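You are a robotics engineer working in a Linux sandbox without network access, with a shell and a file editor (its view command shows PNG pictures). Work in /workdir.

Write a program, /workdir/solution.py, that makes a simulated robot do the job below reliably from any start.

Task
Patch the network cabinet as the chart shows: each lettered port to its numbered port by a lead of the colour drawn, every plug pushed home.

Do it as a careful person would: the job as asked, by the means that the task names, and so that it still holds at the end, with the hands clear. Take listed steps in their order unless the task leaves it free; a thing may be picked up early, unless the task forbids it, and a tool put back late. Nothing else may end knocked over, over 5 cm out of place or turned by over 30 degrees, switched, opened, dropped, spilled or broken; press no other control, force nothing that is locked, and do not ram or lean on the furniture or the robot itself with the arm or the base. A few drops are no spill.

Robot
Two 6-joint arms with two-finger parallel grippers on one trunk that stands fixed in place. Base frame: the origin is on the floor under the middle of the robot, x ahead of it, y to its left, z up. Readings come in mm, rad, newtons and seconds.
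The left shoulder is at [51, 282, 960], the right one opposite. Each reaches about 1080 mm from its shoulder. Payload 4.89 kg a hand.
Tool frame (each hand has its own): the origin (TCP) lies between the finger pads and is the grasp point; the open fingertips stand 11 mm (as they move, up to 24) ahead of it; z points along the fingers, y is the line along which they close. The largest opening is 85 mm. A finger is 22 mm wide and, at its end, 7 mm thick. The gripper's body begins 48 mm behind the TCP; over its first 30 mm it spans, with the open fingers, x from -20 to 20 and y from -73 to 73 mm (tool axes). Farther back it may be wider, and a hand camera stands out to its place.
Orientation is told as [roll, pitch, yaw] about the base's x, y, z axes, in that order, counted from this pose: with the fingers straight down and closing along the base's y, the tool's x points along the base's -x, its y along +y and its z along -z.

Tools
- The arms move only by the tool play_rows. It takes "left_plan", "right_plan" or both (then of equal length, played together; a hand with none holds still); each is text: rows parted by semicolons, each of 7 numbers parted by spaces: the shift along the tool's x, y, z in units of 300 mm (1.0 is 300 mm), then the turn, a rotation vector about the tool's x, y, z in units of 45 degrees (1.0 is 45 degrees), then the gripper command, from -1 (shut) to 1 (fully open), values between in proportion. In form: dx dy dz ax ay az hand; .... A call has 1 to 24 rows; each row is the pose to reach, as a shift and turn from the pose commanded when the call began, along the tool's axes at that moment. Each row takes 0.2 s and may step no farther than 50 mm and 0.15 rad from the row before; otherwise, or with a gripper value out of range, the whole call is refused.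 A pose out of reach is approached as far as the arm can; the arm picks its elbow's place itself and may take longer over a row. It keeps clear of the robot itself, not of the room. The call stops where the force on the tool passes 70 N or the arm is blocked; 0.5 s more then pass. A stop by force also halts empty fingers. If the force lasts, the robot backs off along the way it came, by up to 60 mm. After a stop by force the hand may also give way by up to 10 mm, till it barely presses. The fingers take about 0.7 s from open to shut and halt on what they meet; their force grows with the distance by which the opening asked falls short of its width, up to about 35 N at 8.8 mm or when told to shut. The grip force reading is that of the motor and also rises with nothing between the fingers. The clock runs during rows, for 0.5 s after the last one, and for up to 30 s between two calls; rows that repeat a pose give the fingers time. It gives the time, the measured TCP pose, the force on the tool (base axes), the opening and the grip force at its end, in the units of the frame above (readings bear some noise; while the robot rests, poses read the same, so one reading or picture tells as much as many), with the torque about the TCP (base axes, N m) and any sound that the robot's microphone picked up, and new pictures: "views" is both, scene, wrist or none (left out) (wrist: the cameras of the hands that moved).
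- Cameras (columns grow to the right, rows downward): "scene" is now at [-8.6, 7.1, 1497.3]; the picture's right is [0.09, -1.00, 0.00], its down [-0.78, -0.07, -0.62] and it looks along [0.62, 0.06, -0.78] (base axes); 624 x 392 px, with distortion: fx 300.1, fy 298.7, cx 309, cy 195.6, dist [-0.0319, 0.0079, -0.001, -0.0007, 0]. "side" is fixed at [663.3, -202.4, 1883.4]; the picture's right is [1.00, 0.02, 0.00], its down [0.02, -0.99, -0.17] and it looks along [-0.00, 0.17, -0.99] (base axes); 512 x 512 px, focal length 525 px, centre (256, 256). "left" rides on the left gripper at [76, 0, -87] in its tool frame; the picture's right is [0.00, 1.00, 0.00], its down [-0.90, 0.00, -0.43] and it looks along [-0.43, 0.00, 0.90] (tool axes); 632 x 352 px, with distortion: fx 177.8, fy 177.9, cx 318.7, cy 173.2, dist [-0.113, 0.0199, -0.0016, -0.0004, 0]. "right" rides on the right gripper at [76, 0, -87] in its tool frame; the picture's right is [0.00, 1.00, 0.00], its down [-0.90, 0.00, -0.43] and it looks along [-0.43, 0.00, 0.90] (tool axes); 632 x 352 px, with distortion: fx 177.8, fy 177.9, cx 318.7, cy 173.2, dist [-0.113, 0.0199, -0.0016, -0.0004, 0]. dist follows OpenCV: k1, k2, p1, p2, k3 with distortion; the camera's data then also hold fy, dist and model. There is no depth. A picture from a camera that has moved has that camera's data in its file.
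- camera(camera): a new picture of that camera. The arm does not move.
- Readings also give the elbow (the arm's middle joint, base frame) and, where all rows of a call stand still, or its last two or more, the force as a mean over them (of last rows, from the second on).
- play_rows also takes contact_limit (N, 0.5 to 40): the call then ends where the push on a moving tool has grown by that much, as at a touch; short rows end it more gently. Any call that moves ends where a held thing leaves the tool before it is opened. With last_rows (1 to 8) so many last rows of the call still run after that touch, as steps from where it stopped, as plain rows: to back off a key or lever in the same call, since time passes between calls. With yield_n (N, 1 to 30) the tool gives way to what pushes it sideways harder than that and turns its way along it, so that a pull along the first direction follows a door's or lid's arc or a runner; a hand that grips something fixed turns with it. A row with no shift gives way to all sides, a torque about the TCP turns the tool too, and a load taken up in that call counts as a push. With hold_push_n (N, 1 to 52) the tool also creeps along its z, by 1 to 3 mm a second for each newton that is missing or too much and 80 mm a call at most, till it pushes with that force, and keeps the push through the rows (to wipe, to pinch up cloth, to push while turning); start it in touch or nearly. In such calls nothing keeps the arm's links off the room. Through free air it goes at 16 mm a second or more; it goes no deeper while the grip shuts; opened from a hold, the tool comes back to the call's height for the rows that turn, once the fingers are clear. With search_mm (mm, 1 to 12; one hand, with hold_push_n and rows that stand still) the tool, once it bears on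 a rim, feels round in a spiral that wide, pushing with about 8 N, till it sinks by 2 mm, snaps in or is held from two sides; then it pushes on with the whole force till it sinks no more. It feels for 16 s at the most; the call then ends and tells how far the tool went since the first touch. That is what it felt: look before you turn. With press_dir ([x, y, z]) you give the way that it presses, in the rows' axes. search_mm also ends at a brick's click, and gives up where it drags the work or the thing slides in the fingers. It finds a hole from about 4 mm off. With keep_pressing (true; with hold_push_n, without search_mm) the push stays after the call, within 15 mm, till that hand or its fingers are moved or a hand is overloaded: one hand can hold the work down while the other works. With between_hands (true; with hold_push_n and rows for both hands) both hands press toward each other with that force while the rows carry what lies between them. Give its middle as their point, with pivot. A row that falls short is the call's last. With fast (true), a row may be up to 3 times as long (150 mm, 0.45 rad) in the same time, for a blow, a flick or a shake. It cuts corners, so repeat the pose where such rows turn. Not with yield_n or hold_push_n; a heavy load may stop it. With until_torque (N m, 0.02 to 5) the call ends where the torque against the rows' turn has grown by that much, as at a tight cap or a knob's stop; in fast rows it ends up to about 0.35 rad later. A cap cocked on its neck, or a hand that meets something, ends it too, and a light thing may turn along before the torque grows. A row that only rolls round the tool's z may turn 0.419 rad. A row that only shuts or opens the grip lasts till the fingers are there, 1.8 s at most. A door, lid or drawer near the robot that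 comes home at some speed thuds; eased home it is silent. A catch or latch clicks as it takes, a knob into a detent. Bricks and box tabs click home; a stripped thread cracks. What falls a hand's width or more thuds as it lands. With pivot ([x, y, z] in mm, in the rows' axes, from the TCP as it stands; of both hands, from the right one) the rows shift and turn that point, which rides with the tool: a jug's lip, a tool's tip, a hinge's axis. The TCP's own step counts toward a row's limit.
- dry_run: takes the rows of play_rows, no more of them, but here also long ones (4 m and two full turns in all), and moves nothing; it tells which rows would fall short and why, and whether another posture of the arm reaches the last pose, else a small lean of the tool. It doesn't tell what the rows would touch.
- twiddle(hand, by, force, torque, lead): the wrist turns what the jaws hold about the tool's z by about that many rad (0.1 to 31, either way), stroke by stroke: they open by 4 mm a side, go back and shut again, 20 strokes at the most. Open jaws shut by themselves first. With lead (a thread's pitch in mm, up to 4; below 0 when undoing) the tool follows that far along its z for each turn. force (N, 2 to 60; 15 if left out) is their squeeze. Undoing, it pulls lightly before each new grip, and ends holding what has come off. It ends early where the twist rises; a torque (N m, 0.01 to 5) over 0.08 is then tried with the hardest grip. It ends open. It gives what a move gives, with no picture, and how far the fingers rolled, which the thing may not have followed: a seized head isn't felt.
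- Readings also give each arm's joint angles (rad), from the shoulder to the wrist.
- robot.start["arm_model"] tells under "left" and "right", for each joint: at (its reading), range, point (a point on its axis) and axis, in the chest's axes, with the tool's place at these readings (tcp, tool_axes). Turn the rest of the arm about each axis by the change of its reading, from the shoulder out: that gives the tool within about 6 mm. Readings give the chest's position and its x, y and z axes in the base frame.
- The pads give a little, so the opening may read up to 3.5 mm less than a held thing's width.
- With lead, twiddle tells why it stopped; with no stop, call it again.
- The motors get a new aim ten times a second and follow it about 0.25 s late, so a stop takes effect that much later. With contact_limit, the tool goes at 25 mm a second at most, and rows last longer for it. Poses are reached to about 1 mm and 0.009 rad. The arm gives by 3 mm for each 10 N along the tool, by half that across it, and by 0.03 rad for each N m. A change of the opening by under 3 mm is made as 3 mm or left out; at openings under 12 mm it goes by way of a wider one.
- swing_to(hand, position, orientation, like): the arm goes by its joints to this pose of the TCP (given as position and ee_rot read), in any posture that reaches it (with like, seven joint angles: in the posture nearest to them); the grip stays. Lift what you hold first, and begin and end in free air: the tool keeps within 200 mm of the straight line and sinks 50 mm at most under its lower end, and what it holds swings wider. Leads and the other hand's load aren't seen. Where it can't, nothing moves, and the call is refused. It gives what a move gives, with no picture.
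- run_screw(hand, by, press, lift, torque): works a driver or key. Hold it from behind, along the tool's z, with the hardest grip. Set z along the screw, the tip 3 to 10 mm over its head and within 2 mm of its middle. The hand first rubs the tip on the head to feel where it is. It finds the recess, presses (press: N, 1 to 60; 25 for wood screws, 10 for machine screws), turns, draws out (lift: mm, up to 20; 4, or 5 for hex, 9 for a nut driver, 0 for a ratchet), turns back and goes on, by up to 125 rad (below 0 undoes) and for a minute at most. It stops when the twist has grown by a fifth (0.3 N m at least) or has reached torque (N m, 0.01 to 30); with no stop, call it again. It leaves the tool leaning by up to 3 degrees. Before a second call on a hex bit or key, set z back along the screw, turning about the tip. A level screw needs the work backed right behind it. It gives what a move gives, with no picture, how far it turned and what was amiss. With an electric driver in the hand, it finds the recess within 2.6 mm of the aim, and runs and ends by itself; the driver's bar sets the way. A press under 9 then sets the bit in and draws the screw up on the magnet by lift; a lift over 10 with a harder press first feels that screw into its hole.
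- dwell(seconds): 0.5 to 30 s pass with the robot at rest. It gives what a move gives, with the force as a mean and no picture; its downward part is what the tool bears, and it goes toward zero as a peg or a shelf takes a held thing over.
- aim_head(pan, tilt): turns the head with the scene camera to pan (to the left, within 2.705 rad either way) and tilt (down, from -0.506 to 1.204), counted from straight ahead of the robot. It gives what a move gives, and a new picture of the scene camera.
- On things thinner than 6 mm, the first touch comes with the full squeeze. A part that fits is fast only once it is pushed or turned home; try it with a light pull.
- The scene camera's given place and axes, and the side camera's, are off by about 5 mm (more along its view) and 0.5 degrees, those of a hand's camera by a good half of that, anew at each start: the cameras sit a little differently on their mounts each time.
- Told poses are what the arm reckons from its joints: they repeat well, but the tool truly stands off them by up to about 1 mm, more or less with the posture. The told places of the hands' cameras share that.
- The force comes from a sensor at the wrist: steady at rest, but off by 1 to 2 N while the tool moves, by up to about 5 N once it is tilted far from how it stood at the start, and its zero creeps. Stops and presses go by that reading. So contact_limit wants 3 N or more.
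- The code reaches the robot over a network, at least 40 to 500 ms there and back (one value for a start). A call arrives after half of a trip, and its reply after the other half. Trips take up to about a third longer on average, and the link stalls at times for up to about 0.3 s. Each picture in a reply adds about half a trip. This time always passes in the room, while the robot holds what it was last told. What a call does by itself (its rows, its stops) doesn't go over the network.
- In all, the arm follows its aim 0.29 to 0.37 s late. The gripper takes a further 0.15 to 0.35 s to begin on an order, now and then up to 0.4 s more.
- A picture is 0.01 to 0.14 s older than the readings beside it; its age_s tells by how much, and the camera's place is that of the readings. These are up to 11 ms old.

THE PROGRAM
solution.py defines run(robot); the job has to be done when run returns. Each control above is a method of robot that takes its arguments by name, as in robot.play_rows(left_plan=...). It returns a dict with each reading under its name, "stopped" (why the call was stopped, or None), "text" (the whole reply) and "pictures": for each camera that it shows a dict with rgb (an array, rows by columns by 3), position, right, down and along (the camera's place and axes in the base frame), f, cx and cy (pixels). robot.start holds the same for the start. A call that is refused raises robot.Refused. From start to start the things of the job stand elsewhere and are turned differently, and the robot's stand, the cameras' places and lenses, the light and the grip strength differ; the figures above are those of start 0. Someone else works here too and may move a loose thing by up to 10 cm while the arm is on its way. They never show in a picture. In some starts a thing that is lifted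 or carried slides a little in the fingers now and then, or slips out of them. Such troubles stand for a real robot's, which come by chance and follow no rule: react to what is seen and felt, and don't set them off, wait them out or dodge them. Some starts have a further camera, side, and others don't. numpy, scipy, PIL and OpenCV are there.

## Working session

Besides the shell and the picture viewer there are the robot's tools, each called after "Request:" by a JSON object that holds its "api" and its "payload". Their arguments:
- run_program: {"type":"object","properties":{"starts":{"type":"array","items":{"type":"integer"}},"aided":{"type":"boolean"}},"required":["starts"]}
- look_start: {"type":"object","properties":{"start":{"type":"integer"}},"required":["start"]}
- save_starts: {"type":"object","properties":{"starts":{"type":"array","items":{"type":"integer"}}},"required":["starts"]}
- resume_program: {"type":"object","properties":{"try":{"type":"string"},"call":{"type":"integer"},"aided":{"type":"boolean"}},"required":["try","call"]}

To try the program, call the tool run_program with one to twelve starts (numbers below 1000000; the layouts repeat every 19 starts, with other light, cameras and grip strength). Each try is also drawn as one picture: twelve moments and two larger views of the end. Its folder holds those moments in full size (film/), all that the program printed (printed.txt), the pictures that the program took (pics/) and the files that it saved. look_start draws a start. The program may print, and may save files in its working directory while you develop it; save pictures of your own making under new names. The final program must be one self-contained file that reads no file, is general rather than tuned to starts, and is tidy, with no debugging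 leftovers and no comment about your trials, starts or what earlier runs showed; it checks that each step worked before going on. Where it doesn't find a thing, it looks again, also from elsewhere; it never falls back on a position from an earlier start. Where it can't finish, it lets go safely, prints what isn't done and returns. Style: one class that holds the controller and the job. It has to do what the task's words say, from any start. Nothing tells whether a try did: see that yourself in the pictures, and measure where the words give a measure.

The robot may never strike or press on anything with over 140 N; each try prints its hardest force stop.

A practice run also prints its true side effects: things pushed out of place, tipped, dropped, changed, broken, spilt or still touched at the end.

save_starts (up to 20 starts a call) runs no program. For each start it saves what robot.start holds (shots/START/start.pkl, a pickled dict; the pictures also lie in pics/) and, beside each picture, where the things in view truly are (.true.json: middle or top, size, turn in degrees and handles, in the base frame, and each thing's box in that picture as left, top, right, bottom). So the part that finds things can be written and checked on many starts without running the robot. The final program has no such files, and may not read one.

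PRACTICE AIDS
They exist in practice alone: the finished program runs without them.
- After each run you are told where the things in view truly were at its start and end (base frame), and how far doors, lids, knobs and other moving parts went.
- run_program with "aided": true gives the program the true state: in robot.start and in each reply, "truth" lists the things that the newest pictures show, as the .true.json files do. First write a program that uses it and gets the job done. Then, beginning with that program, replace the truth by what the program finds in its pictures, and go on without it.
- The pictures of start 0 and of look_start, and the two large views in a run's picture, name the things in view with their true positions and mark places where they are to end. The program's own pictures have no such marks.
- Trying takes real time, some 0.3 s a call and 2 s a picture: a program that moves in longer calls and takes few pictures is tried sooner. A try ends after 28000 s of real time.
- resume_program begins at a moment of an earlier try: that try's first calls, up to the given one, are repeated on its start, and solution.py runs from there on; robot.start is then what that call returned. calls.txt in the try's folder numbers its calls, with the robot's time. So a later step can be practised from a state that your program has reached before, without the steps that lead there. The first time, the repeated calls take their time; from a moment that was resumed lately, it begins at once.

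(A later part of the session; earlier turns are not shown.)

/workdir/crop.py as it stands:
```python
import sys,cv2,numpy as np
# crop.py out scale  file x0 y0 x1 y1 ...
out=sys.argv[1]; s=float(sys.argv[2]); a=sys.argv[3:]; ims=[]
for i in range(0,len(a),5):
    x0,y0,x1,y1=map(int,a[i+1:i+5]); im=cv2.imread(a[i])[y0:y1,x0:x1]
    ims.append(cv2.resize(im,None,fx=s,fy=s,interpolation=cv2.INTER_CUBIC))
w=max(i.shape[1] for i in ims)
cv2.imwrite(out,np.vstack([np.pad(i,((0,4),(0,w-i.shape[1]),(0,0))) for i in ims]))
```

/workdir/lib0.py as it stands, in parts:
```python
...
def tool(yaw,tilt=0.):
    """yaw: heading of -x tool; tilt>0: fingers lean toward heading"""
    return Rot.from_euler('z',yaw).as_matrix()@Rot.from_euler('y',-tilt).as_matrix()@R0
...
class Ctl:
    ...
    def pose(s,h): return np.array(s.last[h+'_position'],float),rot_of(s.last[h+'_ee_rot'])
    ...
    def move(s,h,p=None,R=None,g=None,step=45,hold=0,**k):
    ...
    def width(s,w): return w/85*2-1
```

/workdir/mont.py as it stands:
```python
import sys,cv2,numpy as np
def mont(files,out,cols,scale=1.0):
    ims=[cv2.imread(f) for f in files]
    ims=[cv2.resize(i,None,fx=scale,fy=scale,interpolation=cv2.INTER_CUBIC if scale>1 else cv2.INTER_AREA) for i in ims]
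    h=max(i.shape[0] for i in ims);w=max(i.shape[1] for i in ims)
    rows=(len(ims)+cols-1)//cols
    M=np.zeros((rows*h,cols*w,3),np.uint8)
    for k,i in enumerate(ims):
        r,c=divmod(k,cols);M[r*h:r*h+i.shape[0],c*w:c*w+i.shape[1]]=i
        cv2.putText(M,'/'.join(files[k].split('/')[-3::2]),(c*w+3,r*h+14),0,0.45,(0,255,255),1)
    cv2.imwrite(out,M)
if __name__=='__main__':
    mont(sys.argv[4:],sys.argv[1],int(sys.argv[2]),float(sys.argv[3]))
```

View /workdir/v/a.png

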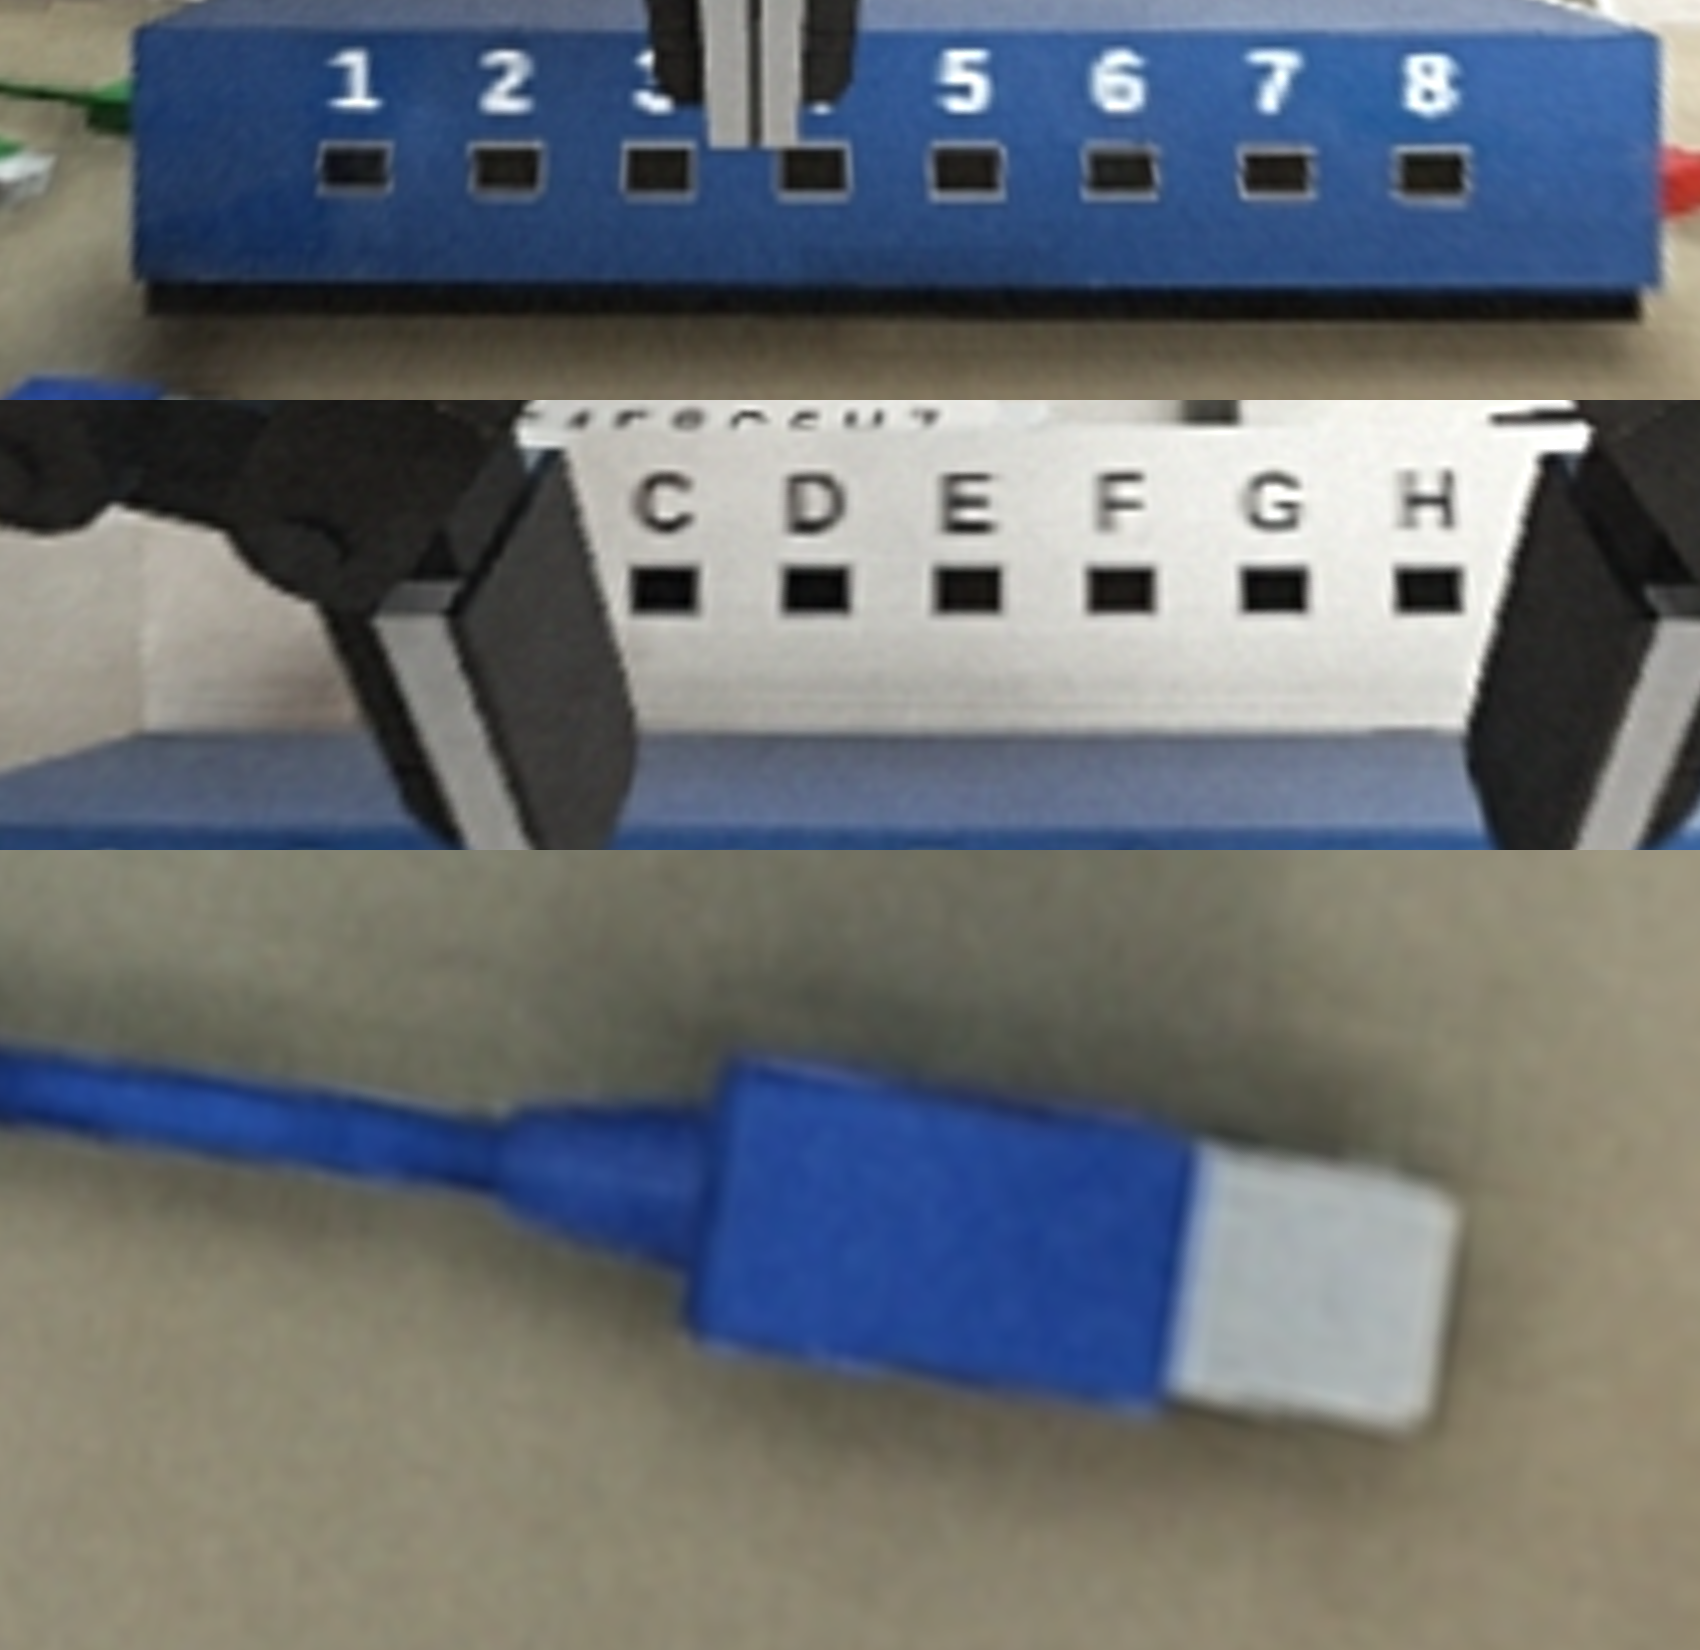

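```bash
cd /workdir; cat > ex.py <<'E'
def run(robot):
    c=Ctl(robot); h='right'
    def pr(tag,r):
        print(tag,'t',r['t'],r['stopped'],r['right_position'],r['right_ee_rot'],'F',r['right_force'],'M',r['right_moment'],'w',r['right_gripper_width'],r['right_gripper_force'],{k:v for k,v in r.items() if not k.startswith(('left','right','chest','head','text','pictures','truth','stopped')) and k!='t'})
        for t in r.get('truth') or []:
            if t['name']=='blue plug' and t['centre'][0] not in (546,552): print('     ',t['centre'],t['yaw'],t['tilt'],t['foot_top_z'])
    a=np.radians(-8)
    r=c.move(h,[620,-120,800],tool(a),g=c.width(14)); pr('a',r)
    r=c.move(h,[620,-120,775],tool(a)); pr('a',r)
    r=c.move(h,[620,-120,755],tool(a),contact_limit=3,step=2); pr('touch',r); print(r['text'])
    r=c.move(h,[620,-120,800],tool(a),g=c.width(28)); pr('a',r)
    G=np.array([528-3*np.cos(a),-100-3*np.sin(a),767])
    r=c.move(h,G+[0,0,30],tool(a)); pr('a',r)
    r=c.move(h,G,tool(a),views='wrist',hold=1); pr('down',r)
    r=c.move(h,G,tool(a),g=-1,views='wrist'); pr('shut',r)
    r=c.move(h,G+[0,0,40],tool(a),views='wrist'); pr('lift',r)
    Y=np.radians(89.6); P=np.array([642.8,53.8,777.3+19])
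    r=c.move(h,P+[0,-70,10],tool(Y),views='both'); pr('front',r); robot.camera(camera='side')
    r=c.move(h,P+[0,-33,0],tool(Y),views='wrist',hold=2); pr('pre',r)
    for i in range(14):
        p0,Q=c.pose(h)
        if i==0: base=(p0,Q)
        r=c.last=robot.play_rows(right_plan='%f 0 0 0 0 0 -1;'%(-2/300)+'%f 0 0 0 0 0 -1;'%(-2/300)+'%f 0 0 0 0 0 -1'%(-2/300),views='wrist' if i%3==0 else 'none'); pr('in',r)
        if abs(r['right_force'][1])>35: break
    print(r['text'])
    r=c.move(h,g=c.width(24),views='wrist'); pr('open',r)
    r=c.move(h,c.pose(h)[0]+[0,-10,80],views='both'); pr('up',r); robot.camera(camera='side')
    r=c.move(h,[620,-100,900],g=1,views='wrist'); pr('up',r)
E
cat lib0.py ex.py > solution.py
```

```text
(no output)
```

Request:
{"api": "run_program", "payload": {"starts": [0], "aided": true}}

```text
start 0: the program ran to its end; ended at 37 s after 25 calls; force stops 0; side effects: none; picture: runs/003_start0/film.png
truly, at the start (base frame, mm): blue patch lead middle [450.0, 0.0, 746.0]; blue plug middle [546.0, -24.0, 748.0], turned -97.0 degrees; blue plug middle [552.0, 20.0, 748.0], turned -97.0 degrees; yellow patch lead middle [1001.0, -170.0, 745.0]; yellow plug middle [901.0, -179.0, 748.0], turned 83.0 degrees; yellow plug middle [906.0, -135.0, 748.0], turned 83.0 degrees; blue patch lead middle [433.0, -63.0, 745.0]; blue plug middle [528.0, -100.0, 748.0], turned -98.0 degrees; blue plug middle [534.0, -56.0, 748.0], turned -98.0 degrees; green patch lead middle [942.0, -58.0, 745.0]; green plug middle [842.0, -78.0, 748.0], turned 89.0 degrees; green plug middle [843.0, -34.0, 748.0], turned 89.0 degrees; red patch lead middle [366.0, 14.0, 745.0]; red plug middle [463.0, -11.0, 748.0], turned -92.0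 degrees; red plug middle [465.0, 33.0, 748.0], turned -92.0 degrees; yellow patch lead middle [844.0, -40.0, 746.0]
truly, at the end (base frame, mm): blue patch lead middle [450.0, 0.0, 746.0]; blue plug middle [546.0, -24.0, 748.0], turned -97.0 degrees; blue plug middle [552.0, 20.0, 748.0], turned -97.0 degrees; yellow patch lead middle [1001.0, -170.0, 745.0]; yellow plug middle [901.0, -179.0, 748.0], turned 83.0 degrees; yellow plug middle [906.0, -135.0, 748.0], turned 83.0 degrees; blue patch lead middle [646.0, -82.0, 745.0]; blue plug middle [628.0, 23.0, 748.0], turned 23.0 degrees; blue plug middle [573.0, -11.0, 748.0], turned 29.0 degrees; green patch lead middle [942.0, -58.0, 745.0]; green plug middle [842.0, -78.0, 748.0], turned 89.0 degrees; green plug middle [843.0, -34.0, 748.0], turned 89.0 degrees; red patch lead middle [366.0, 14.0, 745.0]; red plug middle [463.0, -11.0, 748.0], turned -92.0 degrees; red plug middle [465.0, 33.0, 748.0], turned -92.0 degrees; yellow patch lead middle [844.0, -40.0, 746.0]
34.9 {}
      [644.0, 29.0, 777.0] -1.0 89 [771.0, 784.0]
      [573.0, -12.0, 748.0] 28.0 90 [742.0, 754.0]
in t 27.3 None [643.5, 26.8, 796.4] [0.003, 0.019, 1.56] F [-1.8, -23.0, 3.9] M [-0.16, -0.07, -0.07] w 14.0 34.4 {}
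      [644.0, 29.0, 777.0] -1.0 89 [771.0, 784.0]
      [573.0, -12.0, 748.0] 28.0 90 [742.0, 754.0]
in t 28.7 None [643.6, 26.8, 796.5] [0.007, 0.024, 1.562] F [-4.5, -29.0, 4.8] M [-0.25, -0.05, -0.03] w 14.0 34.6 {}
      [644.0, 29.0, 777.0] -1.0 89 [771.0, 784.0]
      [573.0, -12.0, 748.0] 28.0 90 [742.0, 754.0]
in t 30.1 None [643.7, 27.5, 796.1] [0.009, 0.028, 1.56] F [-5.1, -32.8, 3.8] M [-0.33, -0.13, -0.05] w 14.0 34.7 {}
      [644.0, 29.0, 777.0] -1.0 89 [771.0, 783.0]
      [573.0, -12.0, 748.0] 28.0 90 [742.0, 754.0]
in t 31.5 None [643.7, 28.2, 795.8] [0.009, 0.033, 1.56] F [-5.8, -35.2, 3.9] M [-0.52, -0.14, -0.04] w 14.0 34.5 {}
      [644.0, 30.0, 777.0] -1.0 90 [771.0, 783.0]
      [573.0, -12.0, 748.0] 28.0 90 [742.0, 754.0]
t: 31.5
left_position: [544.8, 255.0, 1084.5]
left_ee_rot: [0.0, 0.0, 0.0]
left_force: [0.3, 0.1, 0.4]
left_mean force: [0.26, 0.29, 0.14]
left_moment: [-0.03, 0.04, 0.02]
left_gripper_width: 85.2
left_gripper_force: 0.1
left_joint angles: [0.061, 0.016, 0.0, 1.705, 1.721, 1.571, 0.063]
left_elbow: [65.8, 413.0, 1385.0]
right_position: [643.7, 28.2, 795.8]
right_ee_rot: [0.009, 0.033, 1.56]
right_force: [-5.8, -35.2, 3.9]
right_mean force: [-5.76, -35.63, 3.95]
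right_moment: [-0.52, -0.14, -0.04]
right_gripper_width: 14.0
right_gripper_force: 34.5
right_joint angles: [0.482, 0.798, 0.0, 1.358, 2.133, 1.597, -1.079]
right_elbow: [327.1, -273.1, 1257.1]
right joints allow a turn about the tool's z of: [4.014, -1.92]
chest position: [-0.1, -0.6, 959.9]
chest axes: [[1.0, 0.0, 0.0002], [0.0, 1.0, 0.0008], [-0.0002, -0.0008, 1.0]]
head pan, tilt: [0.091, 0.899]
open t 33.8 None [643.7, 28.2, 796.1] [0.007, 0.037, 1.56] F [-1.3, -1.3, 0.7] M [0.19, -0.19, 0.01] w 24.1 0.0 {}
      [628.0, 23.0, 748.0] 23.0 90 [742.0, 754.0]
      [573.0, -11.0, 748.0] 29.0 90 [742.0, 754.0]
up t 35.0 None [642.8, 27.4, 875.3] [0.002, 0.005, 1.56] F [-1.0, -0.6, 0.7] M [0.07, -0.15, -0.01] w 24.1 0.2 {}
      [628.0, 23.0, 748.0] 23.0 90 [742.0, 754.0]
      [573.0, -11.0, 748.0] 29.0 90 [742.0, 754.0]
up t 37.3 None [620.7, -100.0, 900.4] [0.007, 0.004, 1.562] F [-0.5, 0.1, 0.4] M [-0.01, -0.07, -0.01] w 85.2 0.1 {}
      [628.0, 23.0, 748.0] 23.0 90 [742.0, 754.0]
      [573.0, -11.0, 748.0] 29.0 90 [742.0, 754.0]
```

```bash
cd /workdir; R=runs/003_start0; grep -v -e ^left -e ^chest -e ^head $R/printed.txt | head -100 | cut -c1-200; ls $R/pics/*.png;  python3 mont.py v/a.png 3 1 $(ls $R/pics/*right.png | tail -n +2)
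```

```text
a t 2.3 None [619.6, -119.9, 799.7] [-0.002, -0.002, -0.136] F [-0.7, -0.3, -0.5] M [0.05, -0.09, 0.01] w 13.7 0.0 {}
      [528.0, -100.0, 748.0] -98.0 90 [742.0, 754.0]
      [534.0, -56.0, 748.0] -98.0 90 [742.0, 754.0]
a t 3.3 None [620.3, -120.1, 775.3] [-0.003, 0.005, -0.145] F [-0.1, 0.0, 1.2] M [0.01, -0.02, 0.01] w 13.7 0.1 {}
      [528.0, -100.0, 748.0] -98.0 90 [742.0, 754.0]
      [534.0, -56.0, 748.0] -98.0 90 [742.0, 754.0]
touch t 5.4 stopped in row 7 (right hand): the force on the tool changed by as much as was asked; the commanded pose now lies on the row's line, as far along as the tool got [620.5, -120.2, 766.0] [0.
      [528.0, -100.0, 748.0] -98.0 90 [742.0, 754.0]
      [534.0, -56.0, 748.0] -98.0 90 [742.0, 754.0]
t: 5.4
right_position: [620.5, -120.2, 766.0]
right_ee_rot: [0.007, 0.0, -0.145]
right_force: [-0.7, -0.5, 1.6]
right_moment: [0.06, -0.11, 0.01]
right_gripper_width: 13.7
right_gripper_force: 0.1
right_joint angles: [0.276, 0.649, 0.0, 1.756, 2.41, 1.564, 0.422]
right_elbow: [305.1, -343.0, 1297.8]
right joints allow a turn about the tool's z of: [2.618, -3.491]
stopped in row 7 (right hand): the force on the tool changed by as much as was asked; the commanded pose now lies on the row's line, as far along as the tool got
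a t 7.0 None [619.7, -119.9, 800.0] [-0.004, -0.002, -0.135] F [0.0, 0.3, 0.2] M [-0.05, 0.0, -0.01] w 27.6 0.1 {}
      [528.0, -100.0, 748.0] -98.0 90 [742.0, 754.0]
      [534.0, -56.0, 748.0] -98.0 90 [742.0, 754.0]
a t 8.4 None [525.0, -99.6, 796.9] [-0.004, -0.003, -0.136] F [0.4, 0.1, 0.8] M [-0.01, 0.08, 0.0] w 27.6 0.1 {}
      [528.0, -100.0, 748.0] -98.0 90 [742.0, 754.0]
      [534.0, -56.0, 748.0] -98.0 90 [742.0, 754.0]
down t 9.6 None [525.0, -99.4, 767.0] [0.004, 0.009, -0.145] F [-0.3, -0.2, 1.5] M [0.04, -0.05, 0.01] w 27.6 0.1 {}
      [528.0, -100.0, 748.0] -98.0 90 [742.0, 754.0]
      [534.0, -56.0, 748.0] -98.0 90 [742.0, 754.0]
shut t 11.3 None [524.9, -99.4, 767.2] [-0.004, -0.002, -0.136] F [-0.5, 0.7, 0.9] M [-0.11, -0.07, 0.0] w 14.0 35.2 {}
      [528.0, -100.0, 748.0] -98.0 90 [742.0, 754.0]
      [534.0, -56.0, 748.0] -98.0 90 [742.0, 754.0]
lift t 12.3 None [525.0, -100.0, 807.2] [0.005, 0.0, -0.145] F [-1.0, 0.0, 0.0] M [-0.01, -0.14, -0.01] w 14.0 34.6 {}
      [528.0, -100.0, 788.0] -98.0 90 [782.0, 794.0]
      [534.0, -56.0, 748.0] -98.0 90 [742.0, 754.0]
front t 15.8 None [642.0, -15.5, 806.3] [-0.007, -0.002, 1.567] F [-1.0, -0.3, 0.0] M [0.04, -0.14, 0.0] w 14.0 34.6 {}
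      [642.0, -12.0, 787.0] -1.0 90 [781.0, 793.0]
      [580.0, -35.0, 748.0] 14.0 90 [742.0, 754.0]
pre t 17.5 None [643.2, 20.3, 796.0] [0.004, 0.0, 1.567] F [-0.5, 0.1, 0.5] M [-0.02, -0.08, 0.01] w 14.0 35.2 {}
      [643.0, 23.0, 777.0] 0.0 90 [771.0, 783.0]
      [576.0, -17.0, 748.0] 28.0 90 [742.0, 754.0]
in t 18.9 None [642.9, 22.3, 795.9] [0.004, 0.0, 1.567] F [-1.3, -0.2, 0.6] M [0.03, -0.2, 0.0] w 14.0 34.6 {}
      [643.0, 25.0, 777.0] 0.0 90 [771.0, 783.0]
      [575.0, -15.0, 748.0] 28.0 90 [742.0, 754.0]
in t 20.3 None [642.6, 24.4, 796.0] [0.004, 0.0, 1.567] F [-0.8, -0.7, -0.1] M [0.11, -0.13, -0.01] w 14.0 35.0 {}
      [643.0, 27.0, 777.0] 0.0 90 [771.0, 783.0]
      [573.0, -12.0, 748.0] 28.0 90 [742.0, 754.0]
in t 21.7 None [643.4, 26.4, 796.0] [0.004, 0.0, 1.567] F [-0.6, -0.7, 1.1] M [0.1, -0.09, 0.0] w 14.0 34.9 {}
      [644.0, 29.0, 777.0] 0.0 90 [771.0, 783.0]
      [573.0, -12.0, 748.0] 28.0 90 [742.0, 754.0]
in t 23.1 None [643.5, 26.8, 796.3] [0.003, 0.007, 1.565] F [-0.9, -6.4, 1.9] M [0.04, -0.08, -0.01] w 14.0 35.1 {}
      [644.0, 29.0, 777.0] -1.0 89 [771.0, 783.0]
      [573.0, -12.0, 748.0] 28.0 90 [742.0, 754.0]
in t 24.5 None [643.5, 26.9, 796.4] [0.004, 0.012, 1.564] F [-1.6, -11.9, 2.4] M [-0.01, -0.13, -0.03] w 14.0 34.5 {}
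      [644.0, 29.0, 777.0] -1.0 89 [771.0, 783.0]
      [573.0, -12.0, 748.0] 28.0 90 [742.0, 754.0]
in t 25.9 None [643.6, 26.7, 796.3] [0.003, 0.016, 1.562] F [-1.6, -17.3, 3.2] M [-0.11, -0.08, -0.05] w 14.0 34.9 {}
      [644.0, 29.0, 777.0] -1.0 89 [771.0, 784.0]
      [573.0, -12.0, 748.0] 28.0 90 [742.0, 754.0]
in t 27.3 None [643.5, 26.8, 796.4] [0.003, 0.019, 1.56] F [-1.8, -23.0, 3.9] M [-0.16, -0.07, -0.07] w 14.0 34.4 {}
      [644.0, 29.0, 777.0] -1.0 89 [771.0, 784.0]
      [573.0, -12.0, 748.0] 28.0 90 [742.0, 754.0]
in t 28.7 None [643.6, 26.8, 796.5] [0.007, 0.024, 1.562] F [-4.5, -29.0, 4.8] M [-0.25, -0.05, -0.03] w 14.0 34.6 {}
      [644.0, 29.0, 777.0] -1.0 89 [771.0, 784.0]
      [573.0, -12.0, 748.0] 28.0 90 [742.0, 754.0]
in t 30.1 None [643.7, 27.5, 796.1] [0.009, 0.028, 1.56] F [-5.1, -32.8, 3.8] M [-0.33, -0.13, -0.05] w 14.0 34.7 {}
      [644.0, 29.0, 777.0] -1.0 89 [771.0, 783.0]
      [573.0, -12.0, 748.0] 28.0 90 [742.0, 754.0]
in t 31.5 None [643.7, 28.2, 795.8] [0.009, 0.033, 1.56] F [-5.8, -35.2, 3.9] M [-0.52, -0.14, -0.04] w 14.0 34.5 {}
      [644.0, 30.0, 777.0] -1.0 90 [771.0, 783.0]
      [573.0, -12.0, 748.0] 28.0 90 [742.0, 754.0]
t: 31.5
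right_position: [643.7, 28.2, 795.8]
right_ee_rot: [0.009, 0.033, 1.56]
right_force: [-5.8, -35.2, 3.9]
right_mean force: [-5.76, -35.63, 3.95]
right_moment: [-0.52, -0.14, -0.04]
right_gripper_width: 14.0
right_gripper_force: 34.5
right_joint angles: [0.482, 0.798, 0.0, 1.358, 2.133, 1.597, -1.079]
right_elbow: [327.1, -273.1, 1257.1]
right joints allow a turn about the tool's z of: [4.014, -1.92]
open t 33.8 None [643.7, 28.2, 796.1] [0.007, 0.037, 1.56] F [-1.3, -1.3, 0.7] M [0.19, -0.19, 0.01] w 24.1 0.0 {}
      [628.0, 23.0, 748.0] 23.0 90 [742.0, 754.0]
      [573.0, -11.0, 748.0] 29.0 90 [742.0, 754.0]
up t 35.0 None [642.8, 27.4, 875.3] [0.002, 0.005, 1.56] F [-1.0, -0.6, 0.7] M [0.07, -0.15, -0.01] w 24.1 0.2 {}
      [628.0, 23.0, 748.0] 23.0 90 [742.0, 754.0]
      [573.0, -11.0, 748.0] 29.0 90 [742.0, 754.0]
up t 37.3 None [620.7, -100.0, 900.4] [0.007, 0.004, 1.562] F [-0.5, 0.1, 0.4] M [-0.01, -0.07, -0.01] w 85.2 0.1 {}
      [628.0, 23.0, 748.0] 23.0 90 [742.0, 754.0]
      [573.0, -11.0, 748.0] 29.0 90 [742.0, 754.0]
runs/003_start0/pics/000_left.png
runs/003_start0/pics/000_right.png
runs/003_start0/pics/000_scene.png
runs/003_start0/pics/000_side.png
runs/003_start0/pics/007_right.png
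runs/003_start0/pics/008_right.png
runs/003_start0/pics/010_right.png
runs/003_start0/pics/011_right.png
runs/003_start0/pics/011_scene.png
runs/003_start0/pics/012_side.png
runs/003_start0/pics/013_right.png
runs/003_start0/pics/014_right.png
runs/003_start0/pics/018_right.png
runs/003_start0/pics/021_right.png
runs/003_start0/pics/025_right.png
runs/003_start0/pics/026_right.png
runs/003_start0/pics/028_right.png
runs/003_start0/pics/028_scene.png
runs/003_start0/pics/029_side.png
runs/003_start0/pics/030_right.png
```

View /workdir/v/a.png

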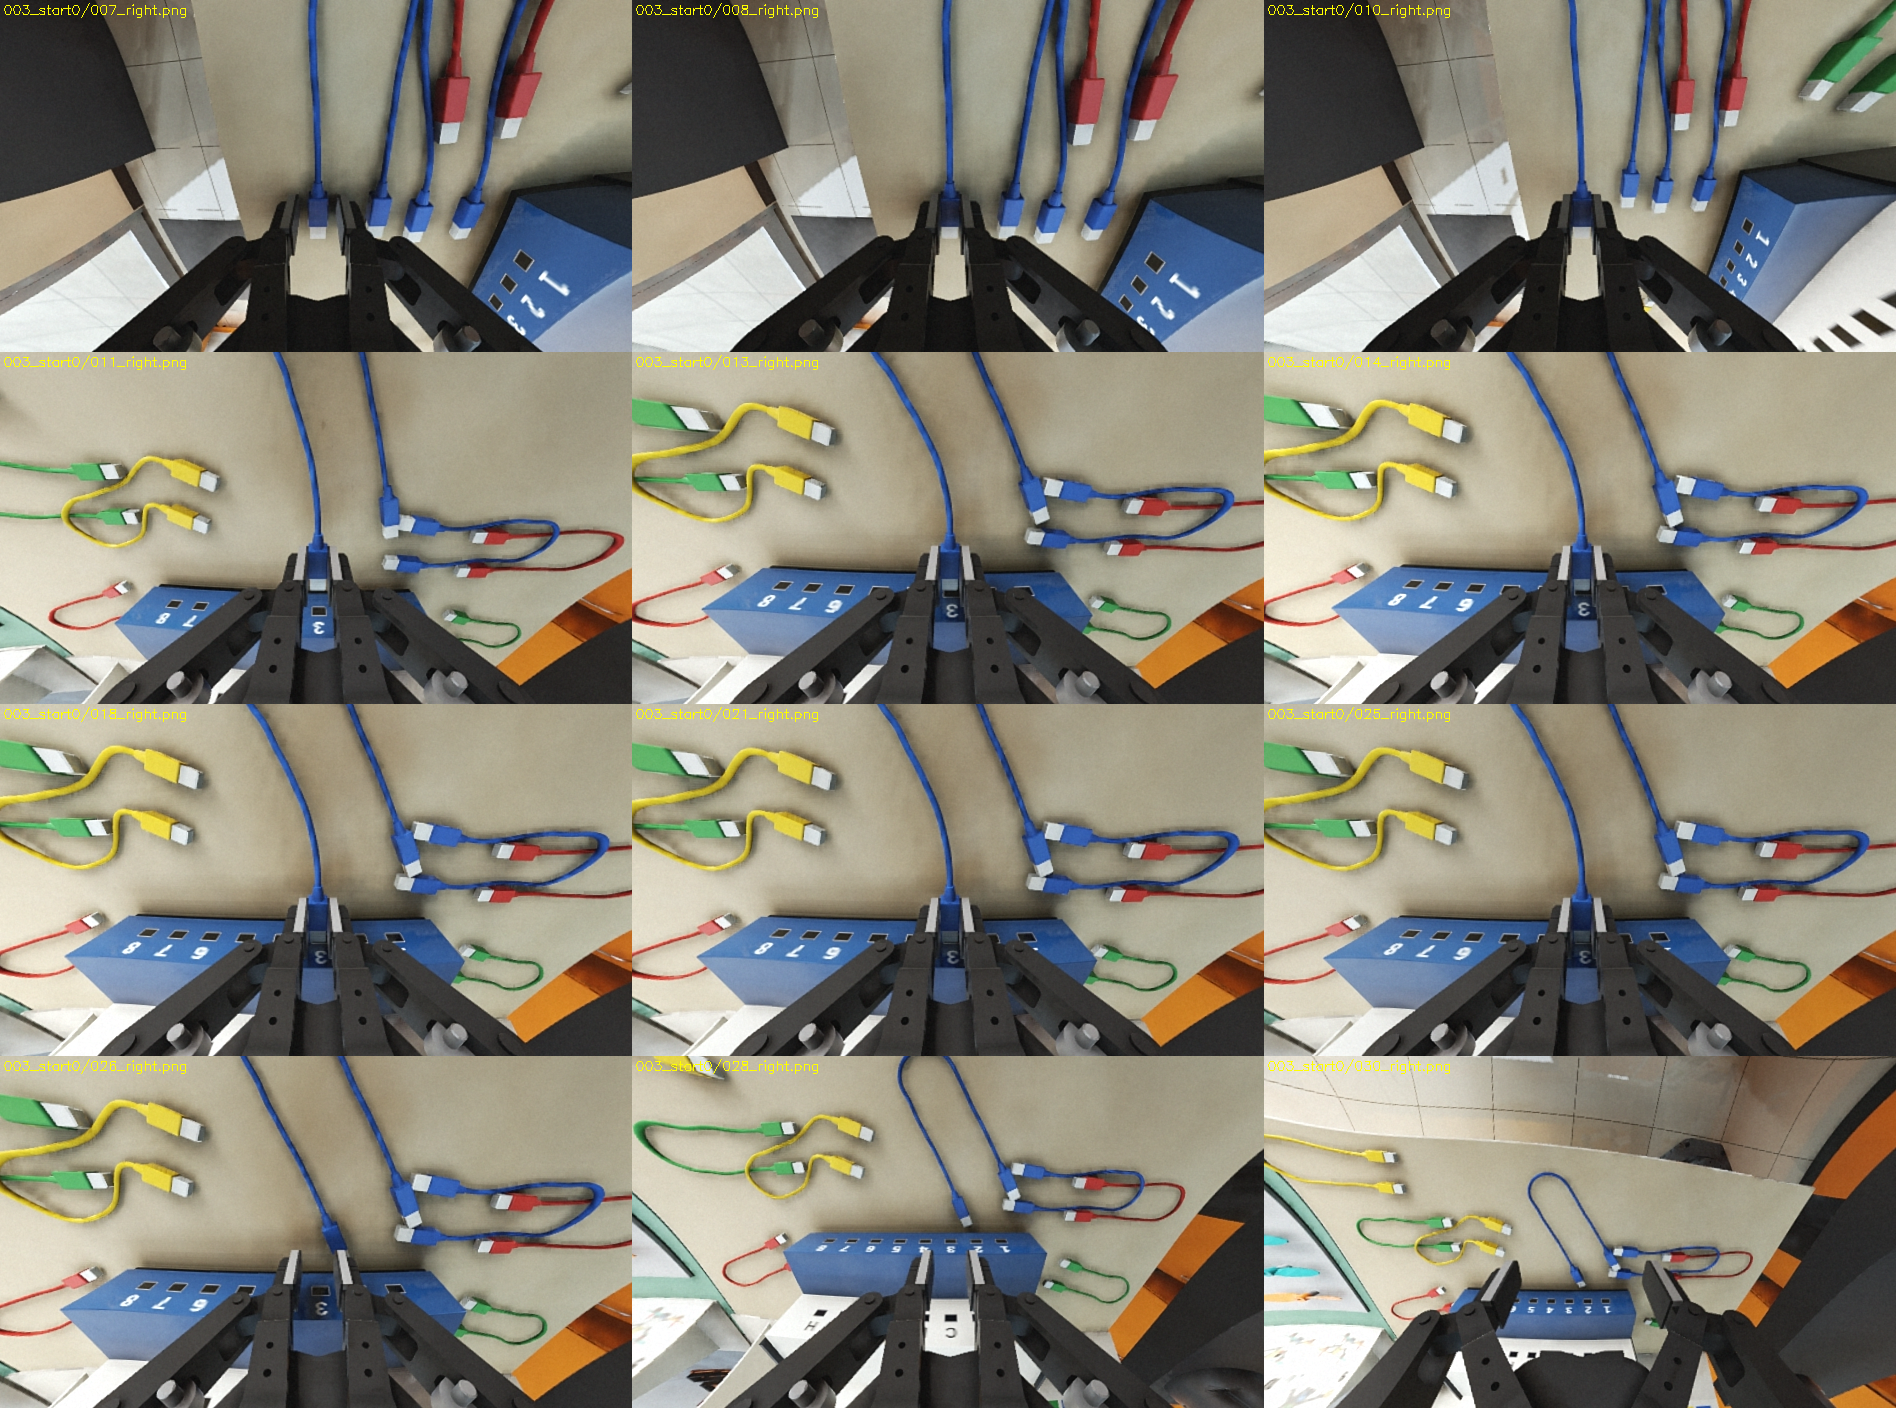

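```bash
cd /workdir; cat runs/003_start0/calls.txt | head -14; cat > prr.py <<'E'
def pr(tag,r,col='blue plug'):
    print(tag,'t',r['t'],r['stopped'],r['right_position'],r['right_ee_rot'],'F',r['right_force'],'M',r['right_moment'],'w',r['right_gripper_width'],r['right_gripper_force'],{k:v for k,v in r.items() if not k.startswith(('left','right','chest','head','text','pictures','truth','stopped')) and k!='t'})
    ex=[l for l in r['text'].split('\n') if not l.startswith(('left','right','chest','head','t:'))]
    if ex: print('   TXT',ex)
    print('     ',[(t['centre'],t['yaw'],t['tilt']) for t in r.get('truth') or [] if t['name']==col and t['centre'][0] not in (546,552)])
E
cat > ex.py <<'E'
def run(robot):
    c=Ctl(robot); h='right'; c.grip[h]=-1
    pr('s',robot.start)
    r=c.last=robot.play_rows(right_plan=';'.join('%f 0 0 0 0 0 -1'%(-i/300) for i in range(1,12)),contact_limit=4); pr('touch',r)
    r=c.last=robot.play_rows(right_plan='0 0 0 0 0 0 -1;0 0 0 0 0 0 -1',hold_push_n=25,search_mm=4,press_dir=[-1,0,0],views='wrist'); pr('search',r)
    r=c.last=robot.play_rows(right_plan=';'.join(['0 0 0 0 0 0 -1']*8),hold_push_n=35,press_dir=[-1,0,0],views='wrist'); pr('push',r)
    for i in range(3):
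        r=c.last=robot.play_rows(right_plan=';'.join(['%f 0 0 0 0 0 -1'%(1.5/300)]*3)); pr('pull',r)
    r=c.move(h,g=c.width(24),views='wrist'); pr('open',r)
    r=c.move(h,c.pose(h)[0]+[0,-10,80],views='wrist'); pr('up',r)
    r=c.move(h,[620,-20,830],tool(np.pi/2,0.4),g=1,views='wrist'); pr('up',r)
E
cat lib0.py prr.py ex.py > solution.py
```

```text
1 2.3 s play_rows
2 3.3 s play_rows
3 5.4 s play_rows
4 7.0 s play_rows
5 8.4 s play_rows
6 9.6 s play_rows
7 11.3 s play_rows
8 12.3 s play_rows
9 15.8 s play_rows
10 16.0 s camera
11 17.5 s play_rows
12 18.9 s play_rows
13 20.3 s play_rows
14 21.7 s play_rows
```

Request:
{"api": "resume_program", "payload": {"try": "003_start0", "call": 12, "aided": true}}

```text
start 0: the program ran to its end; ended at 39 s after 9 calls; force stops 0; side effects: none; picture: runs/004_start0/film.png
truly, at the start (base frame, mm): blue patch lead middle [450.0, 0.0, 746.0]; blue plug middle [546.0, -24.0, 748.0], turned -97.0 degrees; blue plug middle [552.0, 20.0, 748.0], turned -97.0 degrees; yellow patch lead middle [1001.0, -170.0, 745.0]; yellow plug middle [901.0, -179.0, 748.0], turned 83.0 degrees; yellow plug middle [906.0, -135.0, 748.0], turned 83.0 degrees; blue patch lead middle [433.0, -63.0, 745.0]; blue plug middle [528.0, -100.0, 748.0], turned -98.0 degrees; blue plug middle [534.0, -56.0, 748.0], turned -98.0 degrees; green patch lead middle [942.0, -58.0, 745.0]; green plug middle [842.0, -78.0, 748.0], turned 89.0 degrees; green plug middle [843.0, -34.0, 748.0], turned 89.0 degrees; red patch lead middle [366.0, 14.0, 745.0]; red plug middle [463.0, -11.0, 748.0], turned -92.0 degrees; red plug middle [465.0, 33.0, 748.0], turned -92.0 degrees; yellow patch lead middle [844.0, -40.0, 746.0]
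truly, at the end (base frame, mm): blue patch lead middle [450.0, 0.0, 746.0]; blue plug middle [546.0, -24.0, 748.0], turned -97.0 degrees; blue plug middle [552.0, 20.0, 748.0], turned -97.0 degrees; yellow patch lead middle [1001.0, -170.0, 745.0]; yellow plug middle [901.0, -179.0, 748.0], turned 83.0 degrees; yellow plug middle [906.0, -135.0, 748.0], turned 83.0 degrees; blue patch lead middle [648.0, -68.0, 754.0]; blue plug middle [642.0, 45.0, 777.0], turned 0.0 degrees; blue plug middle [572.0, -10.0, 748.0], turned 32.0 degrees; green patch lead middle [942.0, -58.0, 745.0]; green plug middle [842.0, -78.0, 748.0], turned 89.0 degrees; green plug middle [843.0, -34.0, 748.0], turned 89.0 degrees; red patch lead middle [366.0, 14.0, 745.0]; red plug middle [463.0, -11.0, 748.0], turned -92.0 degrees; red plug middle [465.0, 33.0, 748.0], turned -92.0 degrees; yellow patch lead middle [844.0, -40.0, 746.0]
0, 748.0], 28.0, 90)]
touch t 21.1 stopped in row 8 (right hand): the force on the tool changed by as much as was asked; the commanded pose now lies on the row's line, as far along as the tool got [643.3, 26.4, 795.9] [0.003, 0.0, 1.568] F [0.1, -1.2, 0.7] M [0.0, -0.04, -0.01] w 14.0 35.2 {}
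   TXT ["stopped in row 8 (right hand): the force on the tool changed by as much as was asked; the commanded pose now lies on the row's line, as far along as the tool got"]
      [([643.0, 29.0, 777.0], 0.0, 90), ([573.0, -12.0, 748.0], 28.0, 90)]
search t 26.3 stopped in row 2 (right hand): it sank and bears again, or is held from two sides; the commanded pose is now the measured one [642.2, 36.9, 797.2] [0.008, 0.054, 1.576] F [-0.1, -1.1, -0.5] M [-0.03, -0.09, 0.04] w 14.0 35.0 {'the right tool went since the first touch': [-1.4, 10.2, 1.0]}
   TXT ['the right tool went since the first touch: [-1.4, 10.2, 1.0]', 'stopped in row 2 (right hand): it sank and bears again, or is held from two sides; the commanded pose is now the measured one']
      [([642.0, 39.0, 778.0], 0.0, 87), ([573.0, -11.0, 748.0], 29.0, 90)]
push t 29.0 None [641.9, 44.5, 796.2] [0.014, 0.066, 1.567] F [-3.9, -26.6, 4.1] M [-0.27, 0.12, -0.14] w 14.0 35.0 {'heard': 'snap'}
   TXT ['heard: snap']
      [([642.0, 45.0, 777.0], 0.0, 89), ([572.0, -10.0, 748.0], 32.0, 90)]
pull t 30.4 None [641.9, 44.5, 796.2] [0.01, 0.064, 1.569] F [-4.3, -24.2, 3.7] M [-0.25, 0.05, -0.1] w 14.0 34.3 {}
      [([642.0, 45.0, 777.0], 0.0, 89), ([572.0, -10.0, 748.0], 32.0, 90)]
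pull t 31.8 None [641.9, 44.4, 796.1] [0.01, 0.061, 1.571] F [-3.9, -18.4, 3.2] M [-0.23, 0.0, -0.08] w 14.0 35.1 {}
      [([642.0, 45.0, 777.0], 0.0, 90), ([572.0, -10.0, 748.0], 32.0, 90)]
pull t 33.2 None [641.9, 44.4, 796.1] [0.01, 0.059, 1.571] F [-3.6, -15.8, 2.9] M [-0.15, 0.03, -0.06] w 14.0 34.9 {}
      [([642.0, 45.0, 777.0], 0.0, 90), ([572.0, -10.0, 748.0], 32.0, 90)]
open t 35.0 None [641.8, 44.3, 796.1] [0.009, 0.059, 1.569] F [-0.1, 0.0, 0.5] M [0.0, -0.01, -0.01] w 24.1 0.0 {}
      [([642.0, 45.0, 777.0], 0.0, 90), ([572.0, -10.0, 748.0], 32.0, 90)]
up t 36.2 None [642.0, 37.5, 876.8] [0.01, 0.051, 1.569] F [-0.9, 0.9, -0.2] M [-0.12, -0.12, 0.01] w 24.1 0.1 {}
      [([642.0, 45.0, 777.0], 0.0, 90), ([572.0, -10.0, 748.0], 32.0, 90)]
up t 38.5 None [620.5, -19.5, 829.6] [-0.001, -0.403, 1.576] F [0.6, -1.1, 1.3] M [0.09, 0.09, 0.03] w 85.2 0.1 {}
      [([642.0, 45.0, 777.0], 0.0, 90), ([572.0, -10.0, 748.0], 32.0, 90)]
```

```bash
cd /workdir; R=runs/004_start0; ls $R/pics/*.png; cat $R/calls.txt | tail -10; python3 crop.py v/a.png 4 $(for f in $(ls $R/pics/*right.png | tail -n 5); do echo $f 200 150 440 270; done)
```

```text
runs/004_start0/pics/016_right.png
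runs/004_start0/pics/018_right.png
runs/004_start0/pics/020_right.png
runs/004_start0/pics/025_right.png
runs/004_start0/pics/026_right.png
runs/004_start0/pics/027_right.png
12 18.9 s play_rows
13 21.1 s play_rows
14 26.3 s play_rows
15 29.0 s play_rows
16 30.4 s play_rows
17 31.8 s play_rows
18 33.2 s play_rows
19 35.0 s play_rows
20 36.2 s play_rows
21 38.5 s play_rows
```

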